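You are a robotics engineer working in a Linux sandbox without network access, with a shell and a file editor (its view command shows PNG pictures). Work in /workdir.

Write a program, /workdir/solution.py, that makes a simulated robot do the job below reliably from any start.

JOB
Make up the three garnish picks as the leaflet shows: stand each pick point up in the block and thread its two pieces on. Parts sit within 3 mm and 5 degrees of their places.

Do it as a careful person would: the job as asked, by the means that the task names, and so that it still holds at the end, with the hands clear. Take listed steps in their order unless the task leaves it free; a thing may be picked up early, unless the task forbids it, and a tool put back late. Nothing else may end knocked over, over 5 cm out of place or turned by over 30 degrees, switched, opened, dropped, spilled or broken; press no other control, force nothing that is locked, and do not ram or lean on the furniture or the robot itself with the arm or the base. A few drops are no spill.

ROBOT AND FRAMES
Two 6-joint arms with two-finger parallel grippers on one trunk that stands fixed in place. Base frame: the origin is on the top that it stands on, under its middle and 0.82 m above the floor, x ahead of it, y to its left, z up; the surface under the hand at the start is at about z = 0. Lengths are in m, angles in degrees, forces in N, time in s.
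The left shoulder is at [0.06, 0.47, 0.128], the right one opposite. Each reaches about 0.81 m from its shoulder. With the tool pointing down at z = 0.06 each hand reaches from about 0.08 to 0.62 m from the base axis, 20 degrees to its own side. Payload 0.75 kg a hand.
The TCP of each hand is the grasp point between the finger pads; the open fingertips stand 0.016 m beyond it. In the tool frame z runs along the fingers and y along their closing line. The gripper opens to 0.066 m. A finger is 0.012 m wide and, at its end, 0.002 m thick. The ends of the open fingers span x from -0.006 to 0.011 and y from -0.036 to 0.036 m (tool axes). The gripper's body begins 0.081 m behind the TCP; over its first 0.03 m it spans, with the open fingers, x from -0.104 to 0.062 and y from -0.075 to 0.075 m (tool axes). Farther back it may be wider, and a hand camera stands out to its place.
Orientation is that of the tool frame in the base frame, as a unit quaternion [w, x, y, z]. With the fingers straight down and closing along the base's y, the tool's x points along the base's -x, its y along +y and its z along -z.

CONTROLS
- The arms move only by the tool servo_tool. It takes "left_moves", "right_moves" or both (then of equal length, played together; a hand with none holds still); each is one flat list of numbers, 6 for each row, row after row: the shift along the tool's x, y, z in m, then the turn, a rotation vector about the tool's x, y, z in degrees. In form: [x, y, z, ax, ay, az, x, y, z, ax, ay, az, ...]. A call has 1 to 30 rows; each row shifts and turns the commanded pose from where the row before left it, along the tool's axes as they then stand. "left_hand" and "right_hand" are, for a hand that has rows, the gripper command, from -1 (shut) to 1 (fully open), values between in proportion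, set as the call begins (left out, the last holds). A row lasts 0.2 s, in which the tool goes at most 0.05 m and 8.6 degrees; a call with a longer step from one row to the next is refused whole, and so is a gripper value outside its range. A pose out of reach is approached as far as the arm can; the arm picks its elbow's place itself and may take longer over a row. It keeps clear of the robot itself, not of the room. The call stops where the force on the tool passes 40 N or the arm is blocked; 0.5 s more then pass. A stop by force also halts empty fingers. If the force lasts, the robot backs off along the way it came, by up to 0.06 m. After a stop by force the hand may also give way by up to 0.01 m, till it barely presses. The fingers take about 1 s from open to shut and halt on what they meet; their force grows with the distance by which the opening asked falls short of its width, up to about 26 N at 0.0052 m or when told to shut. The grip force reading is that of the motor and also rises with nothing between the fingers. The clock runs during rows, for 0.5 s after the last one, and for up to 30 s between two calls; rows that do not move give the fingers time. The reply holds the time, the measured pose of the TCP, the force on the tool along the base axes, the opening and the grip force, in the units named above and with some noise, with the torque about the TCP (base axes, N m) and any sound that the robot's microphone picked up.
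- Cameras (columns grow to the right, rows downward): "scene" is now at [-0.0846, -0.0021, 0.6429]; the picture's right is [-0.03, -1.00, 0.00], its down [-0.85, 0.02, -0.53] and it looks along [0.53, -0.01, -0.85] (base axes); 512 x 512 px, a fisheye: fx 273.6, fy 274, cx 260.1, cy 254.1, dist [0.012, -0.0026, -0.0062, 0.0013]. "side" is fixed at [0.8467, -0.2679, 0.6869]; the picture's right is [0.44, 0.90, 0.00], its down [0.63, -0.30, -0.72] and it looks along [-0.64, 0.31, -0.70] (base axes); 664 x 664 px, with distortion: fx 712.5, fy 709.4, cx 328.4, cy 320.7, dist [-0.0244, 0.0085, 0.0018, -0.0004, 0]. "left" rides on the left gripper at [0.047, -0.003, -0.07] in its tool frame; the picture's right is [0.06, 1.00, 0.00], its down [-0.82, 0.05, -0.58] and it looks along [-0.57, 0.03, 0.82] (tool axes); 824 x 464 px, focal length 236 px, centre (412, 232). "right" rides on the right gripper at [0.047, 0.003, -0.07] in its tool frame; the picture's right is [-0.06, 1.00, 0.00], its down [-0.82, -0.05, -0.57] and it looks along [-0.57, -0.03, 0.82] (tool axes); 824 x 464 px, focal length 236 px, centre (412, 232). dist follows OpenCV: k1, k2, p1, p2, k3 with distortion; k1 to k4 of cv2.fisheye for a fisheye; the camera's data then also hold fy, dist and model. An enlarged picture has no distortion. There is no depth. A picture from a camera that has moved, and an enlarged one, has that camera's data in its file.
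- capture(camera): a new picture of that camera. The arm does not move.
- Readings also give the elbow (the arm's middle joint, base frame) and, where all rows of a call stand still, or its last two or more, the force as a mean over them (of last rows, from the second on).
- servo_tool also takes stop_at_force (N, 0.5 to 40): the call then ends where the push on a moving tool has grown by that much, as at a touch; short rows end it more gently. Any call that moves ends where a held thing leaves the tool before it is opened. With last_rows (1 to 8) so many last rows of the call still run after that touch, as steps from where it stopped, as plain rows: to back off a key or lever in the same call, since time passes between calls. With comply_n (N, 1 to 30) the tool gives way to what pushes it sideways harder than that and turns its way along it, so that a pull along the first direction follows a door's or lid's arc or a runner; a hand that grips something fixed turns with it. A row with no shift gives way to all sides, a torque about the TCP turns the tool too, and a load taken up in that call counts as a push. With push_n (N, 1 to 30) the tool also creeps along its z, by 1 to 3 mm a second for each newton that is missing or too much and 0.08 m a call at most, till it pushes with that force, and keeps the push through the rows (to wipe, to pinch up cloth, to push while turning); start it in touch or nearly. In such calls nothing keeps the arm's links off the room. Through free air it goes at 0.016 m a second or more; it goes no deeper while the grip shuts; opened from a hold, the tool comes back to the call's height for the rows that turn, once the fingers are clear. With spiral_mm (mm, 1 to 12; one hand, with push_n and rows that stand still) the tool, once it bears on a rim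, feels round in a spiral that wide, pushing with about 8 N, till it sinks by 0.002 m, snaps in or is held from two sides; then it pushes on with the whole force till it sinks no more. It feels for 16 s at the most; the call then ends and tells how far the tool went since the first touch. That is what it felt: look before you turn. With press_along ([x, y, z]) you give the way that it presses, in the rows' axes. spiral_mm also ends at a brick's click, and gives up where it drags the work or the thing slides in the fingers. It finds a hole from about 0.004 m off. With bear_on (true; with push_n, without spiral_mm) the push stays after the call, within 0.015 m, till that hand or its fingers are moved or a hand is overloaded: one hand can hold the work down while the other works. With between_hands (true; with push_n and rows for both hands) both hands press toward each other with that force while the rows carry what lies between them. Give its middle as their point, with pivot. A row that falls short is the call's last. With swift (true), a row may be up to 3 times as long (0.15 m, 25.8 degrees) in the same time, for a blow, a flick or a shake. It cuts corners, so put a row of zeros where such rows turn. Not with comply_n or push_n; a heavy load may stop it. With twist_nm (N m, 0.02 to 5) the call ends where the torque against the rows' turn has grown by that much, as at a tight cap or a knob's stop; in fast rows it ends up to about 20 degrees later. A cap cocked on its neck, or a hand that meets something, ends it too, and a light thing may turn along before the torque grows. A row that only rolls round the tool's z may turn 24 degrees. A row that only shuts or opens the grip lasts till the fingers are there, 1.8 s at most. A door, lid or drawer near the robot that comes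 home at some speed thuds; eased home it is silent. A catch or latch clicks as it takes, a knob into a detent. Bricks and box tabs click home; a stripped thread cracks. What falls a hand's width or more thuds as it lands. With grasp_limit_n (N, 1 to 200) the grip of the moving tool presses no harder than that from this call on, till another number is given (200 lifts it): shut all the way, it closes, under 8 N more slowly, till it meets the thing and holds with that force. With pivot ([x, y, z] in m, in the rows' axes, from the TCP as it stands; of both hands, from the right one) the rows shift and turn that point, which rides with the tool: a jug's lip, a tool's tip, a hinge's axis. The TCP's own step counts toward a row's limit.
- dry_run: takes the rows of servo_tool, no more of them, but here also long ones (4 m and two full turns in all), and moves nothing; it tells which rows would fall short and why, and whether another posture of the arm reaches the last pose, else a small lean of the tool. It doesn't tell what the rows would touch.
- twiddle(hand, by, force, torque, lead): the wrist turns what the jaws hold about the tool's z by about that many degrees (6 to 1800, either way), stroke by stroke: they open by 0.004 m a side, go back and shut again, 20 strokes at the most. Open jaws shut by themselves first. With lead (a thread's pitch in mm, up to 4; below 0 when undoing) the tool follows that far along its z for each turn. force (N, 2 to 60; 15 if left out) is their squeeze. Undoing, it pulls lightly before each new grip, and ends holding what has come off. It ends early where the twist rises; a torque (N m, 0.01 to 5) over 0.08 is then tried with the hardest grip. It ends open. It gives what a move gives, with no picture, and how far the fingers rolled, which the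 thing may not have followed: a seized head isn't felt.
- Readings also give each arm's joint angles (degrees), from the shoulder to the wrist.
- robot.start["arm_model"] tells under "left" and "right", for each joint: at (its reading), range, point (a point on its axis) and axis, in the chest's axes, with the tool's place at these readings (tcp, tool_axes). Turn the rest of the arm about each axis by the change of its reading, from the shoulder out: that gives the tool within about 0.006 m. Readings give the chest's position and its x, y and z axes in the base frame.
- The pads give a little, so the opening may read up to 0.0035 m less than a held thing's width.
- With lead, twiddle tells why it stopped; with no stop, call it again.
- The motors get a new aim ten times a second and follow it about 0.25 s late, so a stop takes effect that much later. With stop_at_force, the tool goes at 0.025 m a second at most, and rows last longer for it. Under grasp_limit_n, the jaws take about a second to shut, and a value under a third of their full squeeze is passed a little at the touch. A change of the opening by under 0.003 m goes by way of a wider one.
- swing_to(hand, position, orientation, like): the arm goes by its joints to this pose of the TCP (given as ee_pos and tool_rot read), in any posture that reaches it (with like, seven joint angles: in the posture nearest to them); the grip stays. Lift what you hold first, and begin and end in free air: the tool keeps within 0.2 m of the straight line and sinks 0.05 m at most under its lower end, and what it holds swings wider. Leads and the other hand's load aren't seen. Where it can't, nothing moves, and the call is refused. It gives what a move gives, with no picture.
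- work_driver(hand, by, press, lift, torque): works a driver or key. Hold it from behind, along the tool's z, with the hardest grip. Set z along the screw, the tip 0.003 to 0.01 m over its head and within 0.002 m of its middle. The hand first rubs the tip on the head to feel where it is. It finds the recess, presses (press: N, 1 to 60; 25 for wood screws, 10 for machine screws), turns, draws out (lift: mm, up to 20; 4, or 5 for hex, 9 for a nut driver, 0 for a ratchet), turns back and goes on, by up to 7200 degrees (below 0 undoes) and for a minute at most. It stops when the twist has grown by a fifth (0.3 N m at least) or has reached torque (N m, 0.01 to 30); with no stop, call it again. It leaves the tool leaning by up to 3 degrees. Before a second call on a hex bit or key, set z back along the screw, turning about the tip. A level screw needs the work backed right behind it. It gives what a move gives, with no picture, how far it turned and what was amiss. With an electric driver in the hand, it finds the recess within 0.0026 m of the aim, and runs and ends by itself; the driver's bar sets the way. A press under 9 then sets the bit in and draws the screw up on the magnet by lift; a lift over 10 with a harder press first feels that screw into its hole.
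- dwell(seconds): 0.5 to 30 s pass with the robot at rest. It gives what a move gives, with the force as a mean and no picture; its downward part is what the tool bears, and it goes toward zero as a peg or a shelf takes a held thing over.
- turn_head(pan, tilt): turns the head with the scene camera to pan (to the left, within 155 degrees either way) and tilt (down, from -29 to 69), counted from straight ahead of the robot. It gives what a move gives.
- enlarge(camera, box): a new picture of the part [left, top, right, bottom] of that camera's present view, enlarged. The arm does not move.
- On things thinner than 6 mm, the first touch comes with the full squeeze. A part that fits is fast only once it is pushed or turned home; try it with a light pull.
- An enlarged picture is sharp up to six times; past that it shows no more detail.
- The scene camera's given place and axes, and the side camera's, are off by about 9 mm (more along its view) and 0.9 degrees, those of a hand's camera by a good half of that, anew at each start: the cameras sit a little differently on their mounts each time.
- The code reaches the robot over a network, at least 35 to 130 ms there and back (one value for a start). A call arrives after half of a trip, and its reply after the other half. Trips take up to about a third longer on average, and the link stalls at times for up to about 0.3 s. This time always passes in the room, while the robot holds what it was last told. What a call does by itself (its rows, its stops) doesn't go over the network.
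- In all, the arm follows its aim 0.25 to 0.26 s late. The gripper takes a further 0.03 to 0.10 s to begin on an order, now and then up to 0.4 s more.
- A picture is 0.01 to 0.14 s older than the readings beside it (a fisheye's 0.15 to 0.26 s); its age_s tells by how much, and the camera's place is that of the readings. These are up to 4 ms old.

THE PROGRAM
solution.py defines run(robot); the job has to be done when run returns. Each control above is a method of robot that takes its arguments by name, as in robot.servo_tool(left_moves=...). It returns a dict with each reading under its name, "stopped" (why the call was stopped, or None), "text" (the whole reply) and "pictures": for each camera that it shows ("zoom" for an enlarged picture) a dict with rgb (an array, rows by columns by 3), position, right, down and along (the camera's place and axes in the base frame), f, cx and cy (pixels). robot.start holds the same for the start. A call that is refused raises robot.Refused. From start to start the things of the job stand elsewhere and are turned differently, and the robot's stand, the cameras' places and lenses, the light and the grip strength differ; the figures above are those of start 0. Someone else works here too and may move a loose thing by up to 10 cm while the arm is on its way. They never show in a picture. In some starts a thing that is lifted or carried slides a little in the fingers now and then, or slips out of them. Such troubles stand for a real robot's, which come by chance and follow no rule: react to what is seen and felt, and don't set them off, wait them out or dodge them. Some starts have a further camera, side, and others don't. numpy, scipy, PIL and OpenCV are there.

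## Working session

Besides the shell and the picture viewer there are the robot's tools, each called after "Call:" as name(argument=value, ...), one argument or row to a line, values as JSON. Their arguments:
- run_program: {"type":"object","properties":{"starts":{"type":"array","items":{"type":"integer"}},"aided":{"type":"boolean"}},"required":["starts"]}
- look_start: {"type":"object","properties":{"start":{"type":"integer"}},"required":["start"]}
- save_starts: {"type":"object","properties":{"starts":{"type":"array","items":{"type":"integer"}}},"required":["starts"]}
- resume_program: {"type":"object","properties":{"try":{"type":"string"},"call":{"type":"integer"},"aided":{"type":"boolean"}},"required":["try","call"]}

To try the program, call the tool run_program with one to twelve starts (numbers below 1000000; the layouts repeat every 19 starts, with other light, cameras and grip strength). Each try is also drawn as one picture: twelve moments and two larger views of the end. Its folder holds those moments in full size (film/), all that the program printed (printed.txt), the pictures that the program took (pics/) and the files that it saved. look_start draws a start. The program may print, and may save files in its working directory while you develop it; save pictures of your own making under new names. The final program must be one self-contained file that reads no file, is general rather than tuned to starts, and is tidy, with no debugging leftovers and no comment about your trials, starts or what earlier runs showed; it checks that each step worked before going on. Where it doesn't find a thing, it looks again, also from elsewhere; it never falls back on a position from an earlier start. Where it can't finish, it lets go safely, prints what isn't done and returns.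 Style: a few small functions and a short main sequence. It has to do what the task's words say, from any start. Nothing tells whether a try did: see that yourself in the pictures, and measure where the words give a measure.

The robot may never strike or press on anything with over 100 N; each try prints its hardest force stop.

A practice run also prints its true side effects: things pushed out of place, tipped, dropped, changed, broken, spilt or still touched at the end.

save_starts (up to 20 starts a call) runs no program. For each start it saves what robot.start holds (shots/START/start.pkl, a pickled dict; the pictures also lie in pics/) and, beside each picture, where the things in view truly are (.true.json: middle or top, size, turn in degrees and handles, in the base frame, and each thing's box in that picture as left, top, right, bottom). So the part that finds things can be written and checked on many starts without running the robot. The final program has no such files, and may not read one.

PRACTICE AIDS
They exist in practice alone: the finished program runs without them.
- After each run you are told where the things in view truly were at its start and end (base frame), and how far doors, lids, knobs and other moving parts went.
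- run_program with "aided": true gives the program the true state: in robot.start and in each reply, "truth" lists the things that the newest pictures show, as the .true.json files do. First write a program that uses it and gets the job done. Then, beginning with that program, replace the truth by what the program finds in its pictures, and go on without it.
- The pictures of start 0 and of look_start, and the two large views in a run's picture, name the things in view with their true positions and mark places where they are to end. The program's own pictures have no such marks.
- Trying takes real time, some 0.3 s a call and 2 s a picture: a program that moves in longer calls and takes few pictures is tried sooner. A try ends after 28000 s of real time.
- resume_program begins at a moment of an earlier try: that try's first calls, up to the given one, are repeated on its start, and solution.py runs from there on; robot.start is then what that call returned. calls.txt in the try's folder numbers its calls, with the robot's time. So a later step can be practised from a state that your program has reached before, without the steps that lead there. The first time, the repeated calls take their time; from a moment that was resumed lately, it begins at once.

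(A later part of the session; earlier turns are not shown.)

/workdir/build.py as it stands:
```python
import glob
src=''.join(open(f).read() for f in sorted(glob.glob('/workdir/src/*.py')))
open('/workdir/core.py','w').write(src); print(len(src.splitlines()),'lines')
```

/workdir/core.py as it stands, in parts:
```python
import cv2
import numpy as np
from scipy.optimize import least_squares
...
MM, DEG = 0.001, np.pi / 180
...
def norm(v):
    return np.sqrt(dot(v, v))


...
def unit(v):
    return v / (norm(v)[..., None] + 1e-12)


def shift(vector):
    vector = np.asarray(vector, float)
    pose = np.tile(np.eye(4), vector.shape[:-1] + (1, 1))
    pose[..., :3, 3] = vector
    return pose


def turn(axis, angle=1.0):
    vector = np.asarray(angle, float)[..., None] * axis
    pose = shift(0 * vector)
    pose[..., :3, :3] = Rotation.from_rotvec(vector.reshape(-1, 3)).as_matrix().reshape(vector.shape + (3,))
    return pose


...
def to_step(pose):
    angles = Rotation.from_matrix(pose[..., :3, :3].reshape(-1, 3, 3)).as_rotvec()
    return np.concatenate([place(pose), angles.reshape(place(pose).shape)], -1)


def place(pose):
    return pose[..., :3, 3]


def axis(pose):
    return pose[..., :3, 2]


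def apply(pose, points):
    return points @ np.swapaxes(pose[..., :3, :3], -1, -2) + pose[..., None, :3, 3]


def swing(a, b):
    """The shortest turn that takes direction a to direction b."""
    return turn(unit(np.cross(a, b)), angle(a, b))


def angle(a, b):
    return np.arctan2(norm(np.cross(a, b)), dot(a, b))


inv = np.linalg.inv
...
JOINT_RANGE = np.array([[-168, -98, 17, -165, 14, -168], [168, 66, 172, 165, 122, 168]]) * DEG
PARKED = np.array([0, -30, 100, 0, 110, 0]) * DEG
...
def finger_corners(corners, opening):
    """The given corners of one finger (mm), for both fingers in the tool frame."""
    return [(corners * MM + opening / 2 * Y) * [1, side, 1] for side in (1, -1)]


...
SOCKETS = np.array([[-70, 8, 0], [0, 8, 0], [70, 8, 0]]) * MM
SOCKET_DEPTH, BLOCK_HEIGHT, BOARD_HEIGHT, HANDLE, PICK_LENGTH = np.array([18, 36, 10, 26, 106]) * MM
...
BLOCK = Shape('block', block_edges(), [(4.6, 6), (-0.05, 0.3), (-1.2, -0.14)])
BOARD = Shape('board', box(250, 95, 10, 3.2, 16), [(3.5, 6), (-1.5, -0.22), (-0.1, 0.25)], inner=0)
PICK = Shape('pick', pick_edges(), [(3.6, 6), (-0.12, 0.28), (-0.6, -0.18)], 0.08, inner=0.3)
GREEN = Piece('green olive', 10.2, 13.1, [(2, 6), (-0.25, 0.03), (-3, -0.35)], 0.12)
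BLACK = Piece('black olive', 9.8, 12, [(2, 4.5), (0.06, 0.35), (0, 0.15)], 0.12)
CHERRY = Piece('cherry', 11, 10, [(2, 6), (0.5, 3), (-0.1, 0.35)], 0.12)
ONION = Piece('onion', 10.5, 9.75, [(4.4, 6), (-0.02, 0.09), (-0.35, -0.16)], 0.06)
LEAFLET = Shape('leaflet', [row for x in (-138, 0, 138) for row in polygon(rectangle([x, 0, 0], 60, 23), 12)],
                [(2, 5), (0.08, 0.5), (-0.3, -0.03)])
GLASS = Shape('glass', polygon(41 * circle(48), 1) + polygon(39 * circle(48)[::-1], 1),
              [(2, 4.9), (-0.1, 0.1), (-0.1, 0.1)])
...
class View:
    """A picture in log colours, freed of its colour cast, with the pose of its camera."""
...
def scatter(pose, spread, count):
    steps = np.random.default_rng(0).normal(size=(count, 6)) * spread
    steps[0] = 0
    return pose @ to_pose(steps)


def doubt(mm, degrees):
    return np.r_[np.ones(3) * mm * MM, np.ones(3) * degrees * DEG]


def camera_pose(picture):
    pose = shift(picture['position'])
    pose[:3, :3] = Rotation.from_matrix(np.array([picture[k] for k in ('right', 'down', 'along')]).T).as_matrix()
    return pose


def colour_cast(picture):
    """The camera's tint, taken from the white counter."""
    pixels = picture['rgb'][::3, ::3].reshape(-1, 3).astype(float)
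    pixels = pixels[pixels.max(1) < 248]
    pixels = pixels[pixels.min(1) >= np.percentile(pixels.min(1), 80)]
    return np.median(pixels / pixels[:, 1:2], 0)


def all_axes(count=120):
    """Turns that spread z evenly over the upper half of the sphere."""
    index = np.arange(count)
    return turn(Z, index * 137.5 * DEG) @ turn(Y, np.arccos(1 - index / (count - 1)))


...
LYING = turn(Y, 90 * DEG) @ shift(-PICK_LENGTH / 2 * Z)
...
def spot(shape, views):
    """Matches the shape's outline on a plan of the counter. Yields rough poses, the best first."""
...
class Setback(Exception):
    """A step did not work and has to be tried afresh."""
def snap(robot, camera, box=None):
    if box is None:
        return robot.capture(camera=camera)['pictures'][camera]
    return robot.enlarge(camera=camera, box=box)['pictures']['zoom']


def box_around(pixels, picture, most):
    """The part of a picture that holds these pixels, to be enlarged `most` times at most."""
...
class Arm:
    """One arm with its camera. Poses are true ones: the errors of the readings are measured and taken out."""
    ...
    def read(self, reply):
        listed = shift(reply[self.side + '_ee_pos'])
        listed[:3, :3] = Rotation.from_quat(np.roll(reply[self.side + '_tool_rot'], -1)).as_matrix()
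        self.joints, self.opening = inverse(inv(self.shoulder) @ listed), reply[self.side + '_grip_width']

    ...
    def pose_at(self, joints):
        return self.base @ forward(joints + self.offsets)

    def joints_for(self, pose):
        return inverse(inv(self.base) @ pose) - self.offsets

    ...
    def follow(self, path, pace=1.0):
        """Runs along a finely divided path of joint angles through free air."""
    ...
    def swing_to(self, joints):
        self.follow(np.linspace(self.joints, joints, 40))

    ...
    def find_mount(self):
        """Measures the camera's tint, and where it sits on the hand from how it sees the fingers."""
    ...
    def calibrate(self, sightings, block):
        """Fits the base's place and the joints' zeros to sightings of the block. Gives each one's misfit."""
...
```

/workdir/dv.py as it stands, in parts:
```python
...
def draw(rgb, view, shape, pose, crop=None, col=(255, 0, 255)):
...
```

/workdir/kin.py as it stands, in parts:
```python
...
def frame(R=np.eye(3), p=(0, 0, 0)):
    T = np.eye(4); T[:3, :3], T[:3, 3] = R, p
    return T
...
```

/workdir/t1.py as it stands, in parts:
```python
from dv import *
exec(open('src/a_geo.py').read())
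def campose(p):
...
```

```bash
cd /workdir; cat runs/010*/log.txt | cut -c1-330 | tr -s ' '
```

```text
[ 0.54 -1.07 -7.4 -0.04 0.09 -0.15]
[ 3.43 -5.72 -12.37 -0.02 -0.19 -0.22]
{'stopped': None, 'text': 'every row is in reach', 'every row is in reach': '', 'truth': [{'name': 'pick block', 'centre': [0.31, 0.02, 0.028], 'size': [0.22, 0.08, 0.036], 'yaw': -90.0, 'tilt': 0, 'foot_top_z': [0.01, 0.046]}, {'name': 'bamboo pick', 'centre': [0.287, 0.166, 0.016], 'size': [0.012, 0.012, 0.104], 'yaw': -90.0, 
far [0.59 4.95 0.6 ] [ 0.34 -0.74 0.83 0.26 -0.02 -0.21]
far [-3.24 -5.79 -5.35] [-0.68 0.88 -0.03 -0.53 -0.4 1.16]
far [-2.04 2.34 -6.34] [-0.1 0.05 0.85 0.21 0.29 -0.45]
far [ 1.8 -3.26 2.55] [-0.44 0.51 -0.94 0.74 0.14 -1.22]
far [ 0.07 -0.83 -2.66] [-0.15 0.57 -0.36 0.35 0.45 -0.04]
far [-6.59 -0.63 0.12] [-1.03 -0.68 0.49 -0.18 0.07 -0.68]
far [ 1.35 2.26 -3.51] [ 0.09 0.15 0.43 0.54 -0.13 -0.67]
far [-1.24 0.1 0.15] [-0.35 0.04 -0.06 0.38 0.28 -0.31]
far [-2.24 -0.25 -0.43] [-0.3 0.06 -0.06 0.09 0.31 -0.32]
far [-0.04 -1.12 0.48] [-0.01 0.24 -0.4 -0.16 0.26 0.11]
far [2.36 1.15 1.35] [ 0.18 -0. -0.28 0.31 0.16 -0.01]
far [ 1.66 -0.88 0.47] [ 0.07 0.09 -0.2 0.23 -0.17 0.02]
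band [0.25 0.57 0.41 0.13 0.04 0.23] mid [ 0. 0.02 -0.31 -0.27 0.02 0. ]
hold [1.18 0.43 0.33 0.45 0.51 0.81 0.42] [-15 -7 3 5 3 6 4] [-3 1 1 2 -4 -3 1] [ 6 -7 -9 10 12 -1 -14] [ -7 15 6 -27 -50 18 28] [-15 -2 14 -6 -3 27 33] [ -3 78 71 -6 111 44 30]
hold [2.03 1.45 0.5 1.16 0.62 0.47 0.28] [-16 -9 -5 -4 6 5 -9] [-16 2 0 0 -1 1 -4] [-2 2 -8 -5 9 12 1] [ 4 -15 20 -10 -11 -27 17] [ 11 16 14 -26 -3 -7 -13] [ 8 49 -1 56 35 31 -25]
hold [1.21 1.29 1.43 1.47 0.87 0.62 0.71] [ 8 8 11 8 -7 -7 -4] [12 15 -5 -4 -3 2 3] [-46 -31 33 15 1 -12 -15] [ 54 -23 -42 6 -19 23 9] [ 49 34 -17 16 -9 14 10] [-40 95 90 -26 115 -6 18]
hold [1.64 1.35 1.17 0.5 0.23 0.83 1.03] [-1 -2 -5 6 1 2 -1] [25 11 0 5 -1 -5 -3] [-41 10 11 -6 12 -2 -17] [ -1 -7 17 -37 -35 42 42] [ 14 -24 -3 20 -18 3 3] [ 8 9 14 23 44 -82 -80]
hold [1.23 0.87 1.18 1.07 0.35 0.47 0.24] [ 9 3 -4 -3 -1 -1 3] [15 13 -3 -9 1 1 1] [ 4 3 -12 4 -4 -2 5] [-34 -39 13 -5 25 -6 -18] [-10 -15 -9 17 -3 -11 -7] [ 42 58 -14 62 -45 25 55]
hold [1.21 1.57 0.98 2.26 0.43 1.06 1.21] [ 7 0 -7 5 5 0 -3] [ 33 21 -8 -3 3 -4 -11] [-38 2 2 7 -8 25 32] [ -6 -23 14 -32 16 -17 -16] [ 33 -11 -38 64 12 -18 -21] [ 6 62 -21 82 -4 77 74]
relax [1.78 1.03 0.87 1.5 0.79 1.09 1. ] [-14 -3 -9 12 3 6 5] [-19 7 0 7 0 -6 -7] [ 46 15 9 -21 2 18 19] [-45 -32 -8 -39 -52 -21 -21] [-35 -22 -7 21 3 -39 -40] [ 56 70 37 107 118 57 56]
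relax [1.11 1.85 1.49 1.56 2.12 1.72 1.2 ] [-18 -18 14 14 16 -8 -5] [10 9 9 1 -6 -2 -4] [-18 -11 -13 18 -20 17 13] [ 30 -20 -19 -15 -8 -25 -28] [-7 -5 -2 -9 18 9 5] [-47 50 63 77 16 62 67]
relax [1.54 0.99 1.01 1.82 0.66 0.77 0.99] [-8 -2 -6 2 3 -2 -3] [ 22 18 -19 -12 4 -2 -3] [-15 -10 26 -14 -20 0 -4] [ 1 -11 34 -1 10 -22 -17] [-28 -2 -38 15 27 -13 -11] [-5 44 12 60 43 62 56]
relax [1.12 1.49 0.53 0.88 0.6 1.4 0.91] [-1 0 -2 1 0 1 1] [-8 -3 -6 -8 -5 -6 -6] [-12 -2 2 5 -5 22 10] [ 21 -2 -6 -18 8 -6 5] [ 19 -35 -3 15 15 5 13] [-37 22 38 95 29 0 -15]
relax [0.94 0.21 0.51 0.64 0.95 0.95 0.89] [15 -1 -2 2 -1 4 6] [-2 1 -1 -7 -9 15 15] [ 6 -2 -4 8 5 -12 -16] [-24 -3 -6 -2 -28 11 14] [ 4 4 -4 -18 0 5 9] [32 34 38 46 97 39 36]
relax [2.02 1.64 1.53 1.87 0.67 0.23 0.16] [-9 -4 4 3 6 3 0] [-28 -27 30 -2 2 1 -5] [ 19 15 -24 18 0 3 14] [-22 4 -36 21 9 -22 -27] [ -9 -2 3 11 9 5 -15] [ 7 61 81 59 6 87 79]
[-1.13 -2.44 1.28 -0.25 0.08 0.02]
[ 2.42 -0.21 -0.54 0.02 0.06 0.06]
{'stopped': None, 'text': 'every row is in reach', 'every row is in reach': '', 'truth': [{'name': 'pick block', 'centre': [0.259, 0.041, 0.027], 'size': [0.22, 0.08, 0.036], 'yaw': -7.0, 'tilt': 1, 'foot_top_z': [0.007, 0.046]}, {'name': 'bamboo pick', 'centre': [0.287, 0.166, 0.016], 'size': [0.012, 0.012, 0.104], 'yaw': -90.0
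far [-1.21 4.45 1.8 ] [ 0.22 -0.9 0.9 0.01 0.05 -0.77]
far [-5.24 -6.09 -4.75] [-1.04 0.72 -0.02 -0.09 -0.21 0.21]
far [-0.24 1.44 -9.04] [-0.03 0.7 0.22 0.35 0.62 -0.64]
far [ 1.5 -0.26 0.15] [-0.06 -0.04 0.03 0.45 -0.36 -0.23]
far [-1.73 3.37 -4.46] [-0.28 0.04 0.57 0.31 0.57 -0.24]
far [-6.39 -3.13 3.32] [-1.41 -0.41 -0.22 0.11 0.24 -0.67]
far [-1.05 2.66 -1.51] [-0.06 -0.08 0.26 0.2 0.51 -0.24]
far [-1.04 0.3 -2.15] [-0.09 -0.02 0.4 -0.07 -0.2 0.01]
far [-2.64 -1.65 -0.03] [-0.47 0.2 -0.31 0.2 0.31 -0.58]
far [ 0.86 -0.22 0.78] [ 0.14 0.23 -0.46 -0.14 0.42 -0.14]
far [1.16 0.45 0.75] [ 0.16 0.03 -0.18 -0.05 0.11 0.05]
far [-1.84 0.02 -0.23] [-0.31 -0.18 0.28 0.14 -0.18 -0.04]
band [0.04 0.52 0.26 0.09 0.15 0.11] mid [ 0.05 0.06 -0.45 -0.34 0.05 0.17]
hold [3.19 1.48 1.62 2.57 0.81 1.84 1.99] [-7 6 5 4 6 7 6] [18 20 9 -8 7 2 -1] [-59 -34 -19 45 -30 -22 -23] [ 35 -21 40 -34 11 -27 -24] [ -1 18 -10 -3 55 14 15] [-41 63 -12 47 68 -10 -15]
hold [2.64 0.41 0.97 1.22 1.38 0.66 0.58] [-2 0 -2 10 9 12 11] [-13 8 -4 -2 2 5 4] [ 2 -14 8 4 -7 -11 -9] [-83 24 21 -79 1 -17 -17] [-20 26 -35 31 -13 19 18] [ 89 -3 6 100 -6 86 85]
hold [3.11 2.04 1.38 0.85 1.8 0.8 0.4 ] [12 23 5 -2 -3 -4 -2] [ 22 22 17 -23 -18 -4 1] [-60 -21 -24 27 -4 8 6] [ 27 -61 53 -18 11 -40 -29] [ 17 4 9 -24 32 -20 -13] [-24 127 -20 39 6 59 43]
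hold [4.23 2.57 2.06 0.48 0.67 0.45 1. ] [41 22 21 4 4 0 -5] [ 0 0 -4 -2 -1 -3 2] [-23 -18 -6 -1 -9 10 1] [-38 61 -30 -17 36 -1 33] [-3 18 -2 14 12 -4 10] [ 53 -49 83 44 -20 65 31]
hold [3.97 3.69 1.19 1.39 0.86 0.49 1.58] [ 39 27 10 -12 -4 3 2] [-10 -8 10 5 3 6 -2] [-34 -22 -16 15 17 -25 -25] [ -4 49 46 6 -60 29 4] [ 41 -4 39 -24 -23 46 31] [ 32 -39 31 -63 61 -32 -19]
hold [2.44 2.77 0.35 1.06 0.37 0.41 0.45] [26 25 5 7 4 3 0] [ 0 1 -2 2 -3 -3 1] [-23 9 3 -5 2 -3 -15] [-13 12 -2 35 -11 20 28] [ 24 -17 1 6 -1 10 13] [ 28 -18 23 -21 47 27 16]
relax [1.13 0.05 0.91 0.96 1. 1.09 1.02] [ -5 6 8 7 9 -9 -15] [-14 3 6 -2 1 0 -6] [-10 0 -6 0 -6 18 24] [ 45 -25 15 23 0 -53 -31] [ 11 11 37 -1 -4 -23 -37] [-21 56 35 0 18 95 61]
relax [1.06 1.48 1.32 1.04 1.45 0.84 0.46] [ -6 13 16 6 5 -14 -9] [ 4 2 1 -10 2 -3 -2] [-23 -16 -5 15 -2 5 3] [ 19 53 -53 -16 -59 32 9] [ 20 21 5 -32 -16 -9 -10] [-23 -53 76 14 114 -23 -2]
relax [1.24 0.47 1.22 1.07 1. 1.22 1.12] [-3 -1 11 8 6 2 0] [ 0 -8 19 5 2 6 5] [-11 5 -3 3 -5 -6 -8] [-21 14 -33 -43 38 -63 -42] [ 12 -14 0 -23 7 2 -1] [ 22 11 100 94 -25 108 92]
relax [2.43 1.67 1.94 1.44 1.33 0.61 0.46] [ 8 8 7 9 5 -1 6] [ 32 33 -13 -13 8 4 4] [-40 -37 2 2 1 5 11] [-63 11 -27 19 -18 -4 -46] [ 5 18 -27 -8 -31 -5 1] [73 54 59 -4 67 32 59]
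relax [2.25 1.72 0.55 0.93 0.48 0.74 0.72] [25 16 1 3 -2 -5 -8] [ 3 -2 -2 2 0 -4 -7] [14 1 -3 0 0 4 12] [-66 10 10 -14 22 -22 -24] [-36 -6 22 -22 -12 -17 -33] [ 72 20 29 74 -12 61 58]
relax [0.87 2.4 0.14 0.84 0.37 0.66 0.91] [15 21 1 3 2 3 -1] [ 4 8 2 -3 -1 1 -4] [10 -1 -2 7 -6 0 -2] [-40 -6 3 17 20 -39 -19] [ 11 -18 4 -8 17 -2 -8] [42 43 25 4 -2 48 23]
```

```bash
cd /workdir
cat > src/h_table.py <<'E'


# ---- What stands where ----

RECIPE = [[PICK, GREEN, BLACK], [PICK, CHERRY, CHERRY], [PICK, ONION, GREEN]]
DRINKS = ['Martini', 'Manhattan', 'Gibson']
CUBE = np.array([[x, y, z] for x in (-1, 1) for y in (-1, 1) for z in (-1, 1)])
Thing = namedtuple('Thing', 'shape pose')
Solid = namedtuple('Solid', 'pose half rounding')


def solid(pose, middle, half, rounding=0):
    return Solid(pose @ shift(np.array(middle) * MM), np.array(half) * MM, rounding * MM)


def solids_of(thing):
    if thing.shape is PICK:
        return [solid(thing.pose, 13 * Z, [5, 5, 12], 1), solid(thing.pose, 65 * Z, 40 * Z, 1.5)]
    return [Solid(thing.pose, max(thing.shape.half - thing.shape.radius, 0) * Z, thing.shape.radius + 0.5 * MM)]


def distance(body, points):
    beyond = np.abs((points - place(body.pose)) @ body.pose[:3, :3]) - body.half
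    return norm(np.maximum(beyond, 0)) + np.minimum(beyond.max(-1), 0) - body.rounding


def surroundings(thing, margin):
    """Corners of the room that a thing takes up, with a margin."""
    return np.vstack([apply(part.pose, CUBE * (part.half + part.rounding + margin)) for part in solids_of(thing)])


def heading(direction):
    return np.arctan2(direction[1], direction[0])


def seat(socket, level):
    """Where a part belongs, in the block's frame."""
    halves = [piece.half for piece in RECIPE[socket][1:level + 1]]
    return shift(SOCKETS[socket] + ((HANDLE + 2 * sum(halves) - halves[-1] if level else 0) - SOCKET_DEPTH) * Z)


class Table:
    """The things on the counter as the head camera sees them."""

    def __init__(self, robot):
        robot.turn_head(pan=-10, tilt=60)
        robot.dwell(seconds=1)
        self.robot, self.lens = robot, snap(robot, 'scene')
        self.eye, self.cast = camera_pose(self.lens), colour_cast(self.lens)
        self.known, self.loose, self.done = {}, [], [0, 0, 0]
        board = self.find(BOARD, self.overview())
        level = shift(place(self.eye)) @ swing(axis(board), Z) @ shift(-place(self.eye))
        self.eye, self.known = shift(-place(level @ board) * Z) @ level @ self.eye, {}

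    @property
    def block(self):
        return self.known[BLOCK]

    def look(self, points, most=6):
        local = apply(inv(self.eye), points)
        pixels = unit(local[:, :2]) * angle(local, Z)[:, None] * self.lens['f'] + [self.lens['cx'], self.lens['cy']]
        return View(snap(self.robot, 'scene', box_around(pixels, self.lens, most)), self.eye, self.cast)

    def overview(self):
        return [self.look(np.array([[x, y, 0]]), 3.6) for x in (0.19, 0.4) for y in (-0.44, -0.12, 0.18)]

    def find(self, shape, views):
        """The pose of the board or the block: where it was, or else wherever it shows."""
        for guess in chain([self.known[shape]] if shape in self.known else [], islice(spot(shape, views), 3)):
            pose, share = fit(shape, views, scatter(guess, doubt(3, 1.5), 30), 4 * MM, doubt(20, 8))
            if share > 0.6:
                return pose
        raise Setback(f'the {shape.name} is not to be seen')

    def survey(self, more_views=()):
        views = self.overview()
        self.known[BOARD] = self.find(BOARD, views)
        self.known[BLOCK] = self.find(BLOCK, views)
        self.known[BLOCK] = self.find(BLOCK, [self.look(apply(self.block, CUBE * [0.11, 0.04, 0]))])
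        for shape in {LEAFLET, GLASS} - set(self.known):
            self.known.update((shape, pose) for pose in islice(spot(shape, views), 1))
        wanted = [shape for row, done in zip(RECIPE, self.done) for shape in row[done:]]
        self.loose = [thing for shape in dict.fromkeys(wanted)
                      for thing in islice(self.seek(shape, more_views or views), wanted.count(shape))]

    def seek(self, shape, views):
        """Yields the loose things of this shape."""
        found = []
        for guess in islice(spot(shape, views), 25):
            guesses = scatter(guess, doubt(2, 1.5), 16) if shape is PICK else guess @ all_axes(24)
            pose, share = fit(shape, views, guesses, 4 * MM, doubt(10, 3 if shape is PICK else 20))
            thing = self.rested(Thing(shape, pose), place(views[0].pose))
            taken = self.fixtures() + [part for other in found + self.placed() for part in solids_of(other)]
            if share > 0.4 and all(distance(body, place(solids_of(thing)[0].pose)) > 2 * MM for body in taken):
                found.append(thing)
                yield thing

    def floor(self, point):
        """The height of the board or the counter under a point."""
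        return BOARD_HEIGHT * (distance(solid(self.known[BOARD], 0 * Z, [250, 95, 500]), point) < 0)

    def rested(self, thing, eye):
        """The thing moved along the line of sight until it lies on the board or the counter."""
        shape, pose = thing
        if shape is PICK:
            pose = shift(place(pose @ inv(LYING))) @ turn(Z, heading(axis(pose))) @ LYING
        middle = place(solids_of(Thing(shape, pose))[0].pose)
        rise = 6 * MM if shape is PICK else shape.radius + (shape.half - shape.radius) * pose[2, 2] ** 2
        on_board, on_counter = ((middle - eye) * (z + rise - middle[2]) / (middle - eye)[2] for z in (BOARD_HEIGHT, 0))
        return Thing(shape, shift(on_board if self.floor(middle + on_board) else on_counter) @ pose)

    def placed(self):
        return [Thing(RECIPE[socket][level], self.block @ seat(socket, level))
                for socket in range(3) for level in range(self.done[socket])]

    def fixtures(self):
        world = np.eye(4)
        bodies = [solid(world, -500 * Z, [2000, 2000, 500]), solid(world, 300 * Z, 300 * Z, 45),
                  solid(world, [60, 470, 0], 100 * Z, 70), solid(world, [60, -470, 0], 100 * Z, 70),
                  solid(self.known[BOARD], 5 * Z, [247, 92, 2], 3), solid(self.block, -18 * Z, [110, 40, 18])]
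        if LEAFLET in self.known:
            sheet = self.known[LEAFLET] @ turn(Z, np.pi * (self.known[LEAFLET][0, 1] < 0))
            bodies.append(solid(sheet @ turn(X, 55 * DEG), [0, 110, -50], [220, 175, 50]))
        if GLASS in self.known:
            bodies.append(solid(self.known[GLASS], -50 * Z, [20, 20, 30], 25))
        return bodies

    def obstacles(self, but=None):
        things = [thing for thing in self.loose + self.placed() if thing is not but]
        return self.fixtures() + [part for thing in things for part in solids_of(thing)]
E
cat > src/i_plan.py <<'E'


# ---- Planning ----

# The hand as balls (x, y, z and radius in mm, tool frame): one finger from its pad outward, and the rest.
FINGER_BALLS = np.array([[-1, 1, 14.5, 1.3], [6.5, 1, 14.5, 1.3], [-3, 2.8, 8, 2.3], [7, 2.8, 8, 2.3], [-4, 5, 0, 4],
                         [7, 5, 0, 4], [-6, 8.5, -12, 6.5], [7, 8.5, -12, 6.5], [-9, 14, -28, 10], [8, 14, -28, 10],
                         [-13, 21, -50, 15], [13, 21, -50, 15], [-13, 23, -70, 16], [13, 23, -70, 16]])
BODY_BALLS = np.array([[x, y, -94, 15] for x in (-12, 12) for y in (-62, -38, -13, 13, 38, 62)]
                      + [[x, y, z, r] for x, z, r in ((-92, -108, 15), (-98, -125, 18), (-65, -125, 22)) for y in (-16, 16)]
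                      + [[50, 0, -73, 14], [35, 0, -85, 13], [0, 0, -130, 40], [0, 0, -165, 40], [0, 0, -200, 40]])
FINGERTIP, PAD = np.array([[2.75, 0, 15.7], [2.5, 0, 9.5]]) * MM
PICK_GRIP, HOVER = 21 * MM, 45 * MM
Move = namedtuple('Move', 'cost arm thing grasp socket')


def hand_at(point, azimuth, tilt, held=PAD):
    """A tool pose with `held` at the point and the fingers leaning toward the azimuth."""
    return shift(point) @ turn(Z, azimuth) @ turn(Y, np.pi - tilt) @ shift(-held)


def width_of(shape):
    return 12 * MM if shape is PICK else 2 * shape.radius


def crowding(poses, opening, obstacles, room=4 * MM, load=None):
    """A cost for each tool pose: none with room to spare, one where the hand touches something."""
    sides = [np.c_[side, FINGER_BALLS[:, 3] * MM] for side in finger_corners(FINGER_BALLS[:, :3], opening)]
    carried = [np.c_[surroundings(load, 0), np.zeros(len(surroundings(load, 0)))]] if load else []
    balls = np.vstack([BODY_BALLS * MM] + sides + carried)
    centres = apply(poses, balls[:, :3])
    gaps = [((distance(body, centres) - balls[:, 3]) / (room + 0.7 * balls[:, 3])).min(-1) for body in obstacles]
    return (np.maximum(1 - np.array(gaps), 0) ** 3).sum(0)


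def awkwardness(arm, poses, rise, opening, obstacles):
    """A cost for coming down by `rise` to each tool pose; over two it cannot be done."""
    way = shift(np.linspace(0, 1, 4)[:, None, None] * rise) @ poses
    leeway = arm.leeway(way).min(0)
    cost = np.where(leeway > 0, np.maximum(1 - leeway / (20 * DEG), 0) ** 2, 50 - leeway)
    cost[leeway > 0] += crowding(way[:, leeway > 0], opening, obstacles).max(0)
    return cost


def grasps(thing):
    """The tool poses that take hold of a thing, grouped by their tilt."""
    azimuth = heading(axis(thing.pose))
    if thing.shape is PICK:
        point = place(thing.pose @ shift(PICK_GRIP * Z)) + 0.5 * MM * Z
        return [hand_at(point, np.array([azimuth + np.pi * (tilt > 0)]), tilt * DEG, FINGERTIP) for tilt in PICK_TILTS]
    azimuths = azimuth + np.arange(0, 360, 15) * DEG
    azimuths = azimuths[np.abs(np.sin(azimuths - azimuth)) * norm(axis(thing.pose)[:2]) < 0.12]
    return [hand_at(place(thing.pose), azimuths, tilt * DEG) for tilt in range(-50, 51, 10)]


PICK_TILTS = (-45, -40)


def goals(table, socket):
    """The poses in which the socket's next part may be let go, and the way down to them."""
    level, up = table.done[socket], axis(table.block)
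    if level == 0:
        return table.block @ seat(socket, 0) @ shift(5 * MM * Z) @ turn(Z, np.arange(4) * np.pi / 2), 40 * MM * up
    spins = turn(Z, np.arange(0, 360, 15) * DEG)
    goal = seat(socket, level) @ shift(15 * MM * Z)
    rise = PICK_LENGTH - SOCKET_DEPTH + 35 * MM - goal[2, 3]
    return table.block @ goal @ np.concatenate([spins, spins @ turn(X, np.pi)]), rise * up


def best_goal(arm, load, targets, rise, obstacles):
    """The least cost of bringing a load (a thing in the tool frame) to one of the targets, and that target."""
    poses = targets @ inv(load.pose)
    costs = awkwardness(arm, poses, rise, width_of(load.shape) + 8 * MM, obstacles)
    costs += 0.3 * (poses[:, 2, 0] + 0.3) ** 2 + 50 * (poses[:, 2, 2] > 0)
    return costs.min(), targets[costs.argmin()]


def best_move(arms, thing, targets, rise, obstacles, socket=None):
    """The arm and grasp that best bring a thing to one of the targets."""
    moves = []
    for arm, poses in product(arms, grasps(thing)):
        costs = awkwardness(arm, poses, HOVER * Z, width_of(thing.shape) + 12 * MM, obstacles)
        costs += 0.02 * norm(arm.joints_for(poses)[:, [3, 5]])
        for index in np.argsort(costs)[:2]:
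            load = Thing(thing.shape, inv(poses[index]) @ thing.pose)
            onward = best_goal(arm, load, targets, rise, obstacles)[0] if costs[index] < 50 else 0
            moves.append(Move(costs[index] + onward, arm, thing, poses[index], socket))
    return min(moves, key=lambda move: move.cost)


def travel(arm, table, joints, load=None):
    """Swings the arm to these joint angles in an arc just high enough to clear everything."""
    along, obstacles = np.linspace(0, 1, 60)[:, None], table.obstacles()
    line = arm.joints + (joints - arm.joints) * (1 - np.cos(np.pi * along)) / 2
    arcs = np.array([[0, -lift, fold, 0, 0, 0] for lift in (0, 4, 8, 14, 22, 32) for fold in (0, -15, 15)]) * DEG
    paths = line + np.sin(np.pi * along) * arcs[:, None]
    costs = crowding(arm.pose_at(paths), arm.opening, obstacles, 30 * MM, load).mean(1) + 0.05 * norm(arcs)
    costs += 10 * np.abs(paths - paths.clip(*JOINT_RANGE)).mean(1).max(1)
    arm.follow(paths[costs.argmin()])


def outlooks(arm, table, point):
    """Joint angles from which the hand's camera has a clear view of a point, the steepest first."""
    azimuth, tilt, lean, away = np.array(list(product(range(0, 360, 20), (-30, 0, 20, 40), (-25, 0, 25), (0.11, 0.19)))).T
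    poses = hand_at(point, azimuth * DEG, tilt * DEG, 0 * Z) @ turn(X, lean * DEG) @ shift(-0.01 * X - away[:, None] * Z)
    poses = poses[arm.leeway(poses) > 3 * DEG]
    poses = poses[crowding(poses, arm.opening, table.obstacles(), 50 * MM) < 0.01]
    return arm.joints_for(poses[np.argsort(poses[:, 2, 2] + 0.02 * np.abs(arm.joints_for(poses)[:, 5]))])


def learn_arm(arm, table):
    """Calibrates an arm by looking at the block from postures that differ as much as can be."""
    options = outlooks(arm, table, place(table.block))
    tour, sightings = [options[0]], []
    while len(tour) < 9:
        tour.append(options[norm((options[:, None] - tour) * [2, 2, 1.5, 1, 1.5, 0.4]).min(1).argmax()])
    while tour:
        travel(arm, table, tour.pop(0))
        view = arm.look()
        with suppress(Setback):
            sightings.append((arm.joints, inv(view.pose) @ table.find(BLOCK, [view])))
            misfits = arm.calibrate(sightings, table.block)
        tour.sort(key=lambda joints: np.abs(joints - arm.joints).max())
    travel(arm, table, PARKED)
    if len(sightings) < 6 or np.sort(misfits)[-2] > 8:
        raise Setback(f'the {arm.side} arm could not be calibrated')
E
python - <<'E'
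s=open('src/a_geo.py').read()
s=s.replace("import cv2\n","from collections import namedtuple\nfrom contextlib import suppress\nfrom itertools import chain, islice, permutations, product\n\nimport cv2\n")
open('src/a_geo.py','w').write(s)
E
python build.py
cat > dev.py <<'E'
"""dev instrumentation: logs fits, pictures, truth"""
import os
os.environ.setdefault('OPENBLAS_NUM_THREADS','1')
import core, pickle, time, sys, traceback, numpy as np, cv2
cv2.setNumThreads(1)
np.set_printoptions(precision=2, suppress=True, linewidth=250)
class S: pass
st = S(); st.n = 0; st.clock = 0; st.truth = {}; st.f = None; st.pic = 0; st.last = None
def P(*a):
    if st.f is None: st.f = open('log.txt', 'w')
    print('[%d %.0f]' % (st.n, st.clock), *a, file=st.f, flush=True)
class Robot:
    def __init__(s, r): s.r = r; s.start = r.start; s.Refused = r.Refused; os.makedirs('my', exist_ok=True)
    def __getattr__(s, name):
        def call(**k):
            r = getattr(s.r, name)(**k); st.n += 1; st.clock = r.get('clock', st.clock)
            if 'truth' in r: st.truth = r['truth']
            if 'left_ee_pos' in r or 'right_ee_pos' in r: st.last = r
            if r.get('stopped'): P('STOPPED', name, r['stopped'])
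            for key in r:
                if 'sound' in key or 'hear' in key: P('SOUND', key, r[key])
            for p in (r.get('pictures') or {}).values():
                p['id'] = st.n; cv2.imwrite('my/%d.png' % st.n, p['rgb'][..., ::-1], [cv2.IMWRITE_PNG_COMPRESSION, 1])
                pickle.dump({k: v for k, v in p.items() if k != 'rgb'}, open('my/%d.pkl' % st.n, 'wb'))
            return r
        return call
def d(a, b): return core.to_step(core.inv(a) @ b) / core.doubt(1, 1)
def truth(name, near=None):
    t = [t for t in st.truth if name in t['name'] and not (name == 'pick' and 'block' in t['name'])]
    if near is not None: t = sorted(t, key=lambda t: np.linalg.norm(t['centre'] - near))[:1]
    return [(x['centre'], x.get('yaw'), x.get('tilt')) for x in t]
def install(quiet=('seek',)):
    vi, vh, ft = core.View.__init__, core.View.hide, core.fit; out = open('fits.pkl', 'wb'); cnt = [0]
    def init(s, p, pose, cast): vi(s, p, pose, cast); s.meta = (p.get('id'), pose, cast, [])
    def hide(s, c, pose): vh(s, c, pose); s.meta[3].append((c, pose))
    def fit(shape, views, guesses, *a, **k):
        r = ft(shape, views, guesses, *a, **k); fr = sys._getframe(1); who = fr.f_code.co_name + '<' + fr.f_back.f_code.co_name
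        pickle.dump((shape.name, who, [v.meta for v in views], guesses, a, k, r), out); out.flush()
        if not any(q in who for q in quiet): P('  fit#%d' % cnt[0], who, shape.name, '%.2f' % r[1], d(guesses[0], r[0]))
        cnt[0] += 1
        return r
    core.View.__init__, core.View.hide, core.fit = init, hide, fit
    si = core.Setback.__init__
    def sinit(s, *a): si(s, *a); P('SETBACK', *a)
    core.Setback.__init__ = sinit
def after(obj, name, f):
    g = getattr(obj, name)
    def w(*a, **k):
        r = g(*a, **k); f(r, *a, **k); return r
    setattr(obj, name, w)
E
cat > solution.py <<'E'
import sys; sys.path.insert(0,'/workdir')
import dev, core; from dev import P,st,d,truth
dev.install()
from core import *
import pickle,time
dev.after(Arm,'calibrate',lambda r,a,*k: P('cal',r,d(a.shoulder,a.base),a.offsets/DEG))
def run(robot):
    robot=dev.Robot(robot)
    arms=[Arm(robot,h) for h in ('left','right')]
    for a in arms: a.swing_to(PARKED); a.find_mount()
    table=Table(robot); table.survey()
    P('block',place(table.block)*1e3,axis(table.block)/DEG,truth('block'))
    for t in table.loose: P(t.shape.name,place(t.pose)*1e3,angle(axis(t.pose),Z)/DEG,truth(t.shape.name,place(t.pose)))
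    tr=st.truth
    try:
        for a in arms: learn_arm(a,table)
    finally:
        strip=lambda o:{k:v for k,v in vars(o).items() if k!='robot'}
        t=strip(table); t['known']={k.name:v for k,v in table.known.items()}; t['loose']=[(x.shape.name,x.pose) for x in table.loose]
        pickle.dump(([strip(a) for a in arms],t,tr,st.n),open('state.pkl','wb')); P('cpu',time.process_time())
E
```

```text
754 lines
```

Call:
run_program(
  starts=[0,1,2,12],
  aided=true,
)

```text
start 0: the program crashed; ended at 92 s after 41 calls; force stops 0; side effects: none; picture: runs/011_start0/film.png
truly, at the start (base frame, m): pick block middle [0.31, 0.02, 0.028], turned -90.0 degrees; bamboo pick middle [0.287, 0.166, 0.016], turned -90.0 degrees; green olive middle [0.181, 0.0, 0.013], turned -146.0 degrees; black olive middle [0.167, -0.18, 0.012], turned 93.0 degrees; bamboo pick middle [0.287, 0.208, 0.016], turned -90.0 degrees; pitted cherry middle [0.316, -0.279, 0.01], turned 8.0 degrees; pitted cherry middle [0.153, 0.059, 0.01], turned 21.0 degrees; bamboo pick middle [0.287, 0.25, 0.016], turned -90.0 degrees; pearl onion middle [0.218, -0.187, 0.02], turned 152.0 degrees; green olive middle [0.165, 0.155, 0.009], turned -41.0 degrees; teal garnish board middle [0.29, 0.02, 0.005], turned -90.0 degrees; garnish leaflet middle [0.65, -0.08, 0.133], turned -97.0 degrees; top tool unit drawer middle [0.18, -0.022, -0.128], slid to 0.0 (shut 0.0, open 0.475)
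truly, at the end (base frame, m): pick block middle [0.31, 0.02, 0.028], turned -90.0 degrees; bamboo pick middle [0.287, 0.166, 0.016], turned -90.0 degrees; green olive middle [0.181, 0.0, 0.013], turned -146.0 degrees; black olive middle [0.167, -0.18, 0.012], turned 93.0 degrees; bamboo pick middle [0.287, 0.208, 0.016], turned -90.0 degrees; pitted cherry middle [0.316, -0.279, 0.01], turned 8.0 degrees; pitted cherry middle [0.153, 0.059, 0.01], turned 21.0 degrees; bamboo pick middle [0.287, 0.25, 0.016], turned -90.0 degrees; pearl onion middle [0.218, -0.187, 0.02], turned 152.0 degrees; green olive middle [0.165, 0.155, 0.009], turned -41.0 degrees; tumbler middle [0.245, -0.49, 0.046], turned -90.0 degrees; shot glass middle [0.235, 0.63, 0.03], turned -90.0 degrees; coaster middle [0.26, -0.61, 0.003], turned -90.0 degrees; shot glass middle [0.235, 0.71, 0.03], turned -90.0 degrees; coaster middle [0.25, -0.74, 0.003], turned -70.0 degrees; soda button middle [0.065, -0.74, 0.041], slid to -0.0 (shut 0.0, open 0.004)
truly, parts that move: top tool unit drawer slides from 0 (shut) to 475 (open) mm: 0 at the start, 0 to 0 on the way, 0 at the end; soda button slides from 0 (shut) to 4 (open) mm: -0 at the start, -0 to -0 on the way, -0 at the end
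Traceback (most recent call last):
  File "solution.py", line 16, in run
    for a in arms: learn_arm(a,table)
                   ~~~~~~~~~^^^^^^^^^
  File "/workdir/core.py", line 754, in learn_arm
    raise Setback(f'the {arm.side} arm could not be calibrated')
core.Setback: the left arm could not be calibrated

start 1: the program crashed; ended at 159 s after 63 calls; force stops 0; side effects: none; picture: runs/011_start1/film.png
truly, at the start (base frame, m): pick block middle [0.155, 0.141, 0.023], turned 94.0 degrees; bamboo pick middle [0.294, 0.179, 0.016], turned -91.0 degrees; green olive middle [0.326, -0.081, 0.023], turned -59.0 degrees; black olive middle [0.311, 0.012, 0.022], turned 75.0 degrees; bamboo pick middle [0.294, 0.221, 0.016], turned -91.0 degrees; pitted cherry middle [0.299, 0.13, 0.02], turned -50.0 degrees; pitted cherry middle [0.317, -0.228, 0.011], turned -22.0 degrees; bamboo pick middle [0.295, 0.263, 0.016], turned -91.0 degrees; pearl onion middle [0.245, 0.059, 0.02], turned 157.0 degrees; green olive middle [0.203, -0.053, 0.023], turned 127.0 degrees; teal garnish board middle [0.294, 0.033, 0.005], turned -91.0 degrees; garnish leaflet middle [0.616, 0.035, 0.133], turned -71.0 degrees; top tool unit drawer middle [0.18, -0.022, -0.128], slid to 0.0 (shut 0.0, open 0.475); shot glass middle [0.235, 0.63, 0.03], turned -90.0 degrees
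truly, at the end (base frame, m): pick block middle [0.155, 0.141, 0.023], turned 94.0 degrees; bamboo pick middle [0.294, 0.179, 0.016], turned -91.0 degrees; green olive middle [0.326, -0.081, 0.023], turned -59.0 degrees; black olive middle [0.311, 0.012, 0.022], turned 75.0 degrees; bamboo pick middle [0.294, 0.221, 0.016], turned -91.0 degrees; pitted cherry middle [0.299, 0.13, 0.02], turned -50.0 degrees; pitted cherry middle [0.317, -0.228, 0.011], turned -22.0 degrees; bamboo pick middle [0.295, 0.263, 0.016], turned -91.0 degrees; pearl onion middle [0.245, 0.059, 0.02], turned 157.0 degrees; green olive middle [0.203, -0.053, 0.023], turned 127.0 degrees; tumbler middle [0.245, -0.49, 0.046], turned -90.0 degrees; shot glass middle [0.235, 0.63, 0.03], turned -90.0 degrees; coaster middle [0.26, -0.61, 0.003], turned -90.0 degrees; shot glass middle [0.235, 0.71, 0.03], turned -90.0 degrees; coaster middle [0.25, -0.74, 0.003], turned -70.0 degrees; soda button middle [0.065, -0.74, 0.041], slid to -0.0 (shut 0.0, open 0.004)
truly, parts that move: top tool unit drawer slides from 0 (shut) to 475 (open) mm: 0 at the start, 0 to 0 on the way, 0 at the end; soda button slides from 0 (shut) to 4 (open) mm: -0 at the start, -0 to -0 on the way, -0 at the end; second tool unit drawer slides from 0 (shut) to 475 (open) mm: 0 at the start, 0 to 0 on the way, 0 at the end
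Traceback (most recent call last):
  File "solution.py", line 16, in run
    for a in arms: learn_arm(a,table)
                   ~~~~~~~~~^^^^^^^^^
  File "/workdir/core.py", line 754, in learn_arm
    raise Setback(f'the {arm.side} arm could not be calibrated')
core.Setback: the right arm could not be calibrated

start 2: the program crashed; ended at 95 s after 42 calls; force stops 0; side effects: none; picture: runs/011_start2/film.png
truly, at the start (base frame, m): pick block middle [0.317, 0.029, 0.028], turned -89.0 degrees; bamboo pick middle [0.292, 0.174, 0.016], turned -89.0 degrees; green olive middle [0.22, -0.032, 0.023], turned 20.0 degrees; black olive middle [0.22, -0.169, 0.022], turned -69.0 degrees; bamboo pick middle [0.291, 0.216, 0.016], turned -89.0 degrees; pitted cherry middle [0.148, -0.139, 0.01], turned -15.0 degrees; pitted cherry middle [0.226, 0.114, 0.02], turned 60.0 degrees; bamboo pick middle [0.29, 0.258, 0.016], turned -89.0 degrees; pearl onion middle [0.31, -0.258, 0.01], turned -145.0 degrees; green olive middle [0.148, 0.009, 0.013], turned 91.0 degrees; teal garnish board middle [0.297, 0.028, 0.005], turned -89.0 degrees; garnish leaflet middle [0.613, 0.048, 0.133], turned -108.0 degrees; top tool unit drawer middle [0.18, -0.022, -0.128], slid to 0.0 (shut 0.0, open 0.475); tumbler middle [0.245, -0.49, 0.046], turned -90.0 degrees
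truly, at the end (base frame, m): pick block middle [0.317, 0.029, 0.028], turned -89.0 degrees; bamboo pick middle [0.292, 0.174, 0.016], turned -89.0 degrees; green olive middle [0.22, -0.032, 0.023], turned 20.0 degrees; black olive middle [0.22, -0.169, 0.022], turned -69.0 degrees; bamboo pick middle [0.291, 0.216, 0.016], turned -89.0 degrees; pitted cherry middle [0.148, -0.139, 0.01], turned -15.0 degrees; pitted cherry middle [0.226, 0.114, 0.02], turned 60.0 degrees; bamboo pick middle [0.29, 0.258, 0.016], turned -89.0 degrees; pearl onion middle [0.31, -0.258, 0.01], turned -145.0 degrees; green olive middle [0.148, 0.009, 0.013], turned 91.0 degrees; tumbler middle [0.245, -0.49, 0.046], turned -90.0 degrees; shot glass middle [0.235, 0.63, 0.03], turned -90.0 degrees; coaster middle [0.26, -0.61, 0.003], turned -90.0 degrees; shot glass middle [0.235, 0.71, 0.03], turned -90.0 degrees; coaster middle [0.25, -0.74, 0.003], turned -70.0 degrees; soda button middle [0.065, -0.74, 0.041], slid to -0.0 (shut 0.0, open 0.004)
truly, parts that move: top tool unit drawer slides from 0 (shut) to 475 (open) mm: 0 at the start, 0 to 0 on the way, 0 at the end; soda button slides from 0 (shut) to 4 (open) mm: -0 at the start, -0 to -0 on the way, -0 at the end; second tool unit drawer slides from 0 (shut) to 475 (open) mm: 0 at the start, 0 to 0 on the way, 0 at the end
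Traceback (most recent call last):
  File "solution.py", line 16, in run
    for a in arms: learn_arm(a,table)
                   ~~~~~~~~~^^^^^^^^^
  File "/workdir/core.py", line 754, in learn_arm
    raise Setback(f'the {arm.side} arm could not be calibrated')
core.Setback: the left arm could not be calibrated

start 12: the program crashed; ended at 88 s after 42 calls; force stops 0; side effects: none; picture: runs/011_start12/film.png
truly, at the start (base frame, m): pick block middle [0.272, -0.282, 0.018], turned -6.0 degrees; bamboo pick middle [0.316, 0.161, 0.016], turned -92.0 degrees; green olive middle [0.246, -0.112, 0.023], turned 163.0 degrees; black olive middle [0.136, -0.108, 0.012], turned -161.0 degrees; bamboo pick middle [0.318, 0.203, 0.016], turned -92.0 degrees; pitted cherry middle [0.147, 0.154, 0.01], turned -90.0 degrees; pitted cherry middle [0.267, 0.108, 0.02], turned 46.0 degrees; bamboo pick middle [0.32, 0.245, 0.016], turned -92.0 degrees; pearl onion middle [0.262, -0.063, 0.02], turned 98.0 degrees; green olive middle [0.151, -0.032, 0.013], turned -95.0 degrees; teal garnish board middle [0.313, 0.013, 0.005], turned -92.0 degrees; garnish leaflet middle [0.602, -0.075, 0.133], turned -100.0 degrees; top tool unit drawer middle [0.18, -0.022, -0.128], slid to 0.0 (shut 0.0, open 0.475); tumbler middle [0.245, -0.49, 0.046], turned -90.0 degrees
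truly, at the end (base frame, m): pick block middle [0.272, -0.282, 0.018], turned -6.0 degrees; bamboo pick middle [0.316, 0.161, 0.016], turned -92.0 degrees; green olive middle [0.246, -0.112, 0.023], turned 163.0 degrees; black olive middle [0.136, -0.108, 0.012], turned -161.0 degrees; bamboo pick middle [0.318, 0.203, 0.016], turned -92.0 degrees; pitted cherry middle [0.147, 0.154, 0.01], turned -90.0 degrees; pitted cherry middle [0.267, 0.108, 0.02], turned 46.0 degrees; bamboo pick middle [0.32, 0.245, 0.016], turned -92.0 degrees; pearl onion middle [0.262, -0.063, 0.02], turned 98.0 degrees; green olive middle [0.151, -0.032, 0.013], turned -95.0 degrees; tumbler middle [0.245, -0.49, 0.046], turned -90.0 degrees; shot glass middle [0.235, 0.63, 0.03], turned -90.0 degrees; coaster middle [0.26, -0.61, 0.003], turned -90.0 degrees; shot glass middle [0.235, 0.71, 0.03], turned -90.0 degrees; coaster middle [0.25, -0.74, 0.003], turned -70.0 degrees; soda button middle [0.065, -0.74, 0.041], slid to -0.0 (shut 0.0, open 0.004)
truly, parts that move: top tool unit drawer slides from 0 (shut) to 475 (open) mm: 0 at the start, 0 to 0 on the way, 0 at the end; soda button slides from 0 (shut) to 4 (open) mm: -0 at the start, -0 to -0 on the way, -0 at the end
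Traceback (most recent call last):
  File "solution.py", line 16, in run
    for a in arms: learn_arm(a,table)
                   ~~~~~~~~~^^^^^^^^^
  File "/workdir/core.py", line 754, in learn_arm
    raise Setback(f'the {arm.side} arm could not be calibrated')
core.Setback: the left arm could not be calibrated
```

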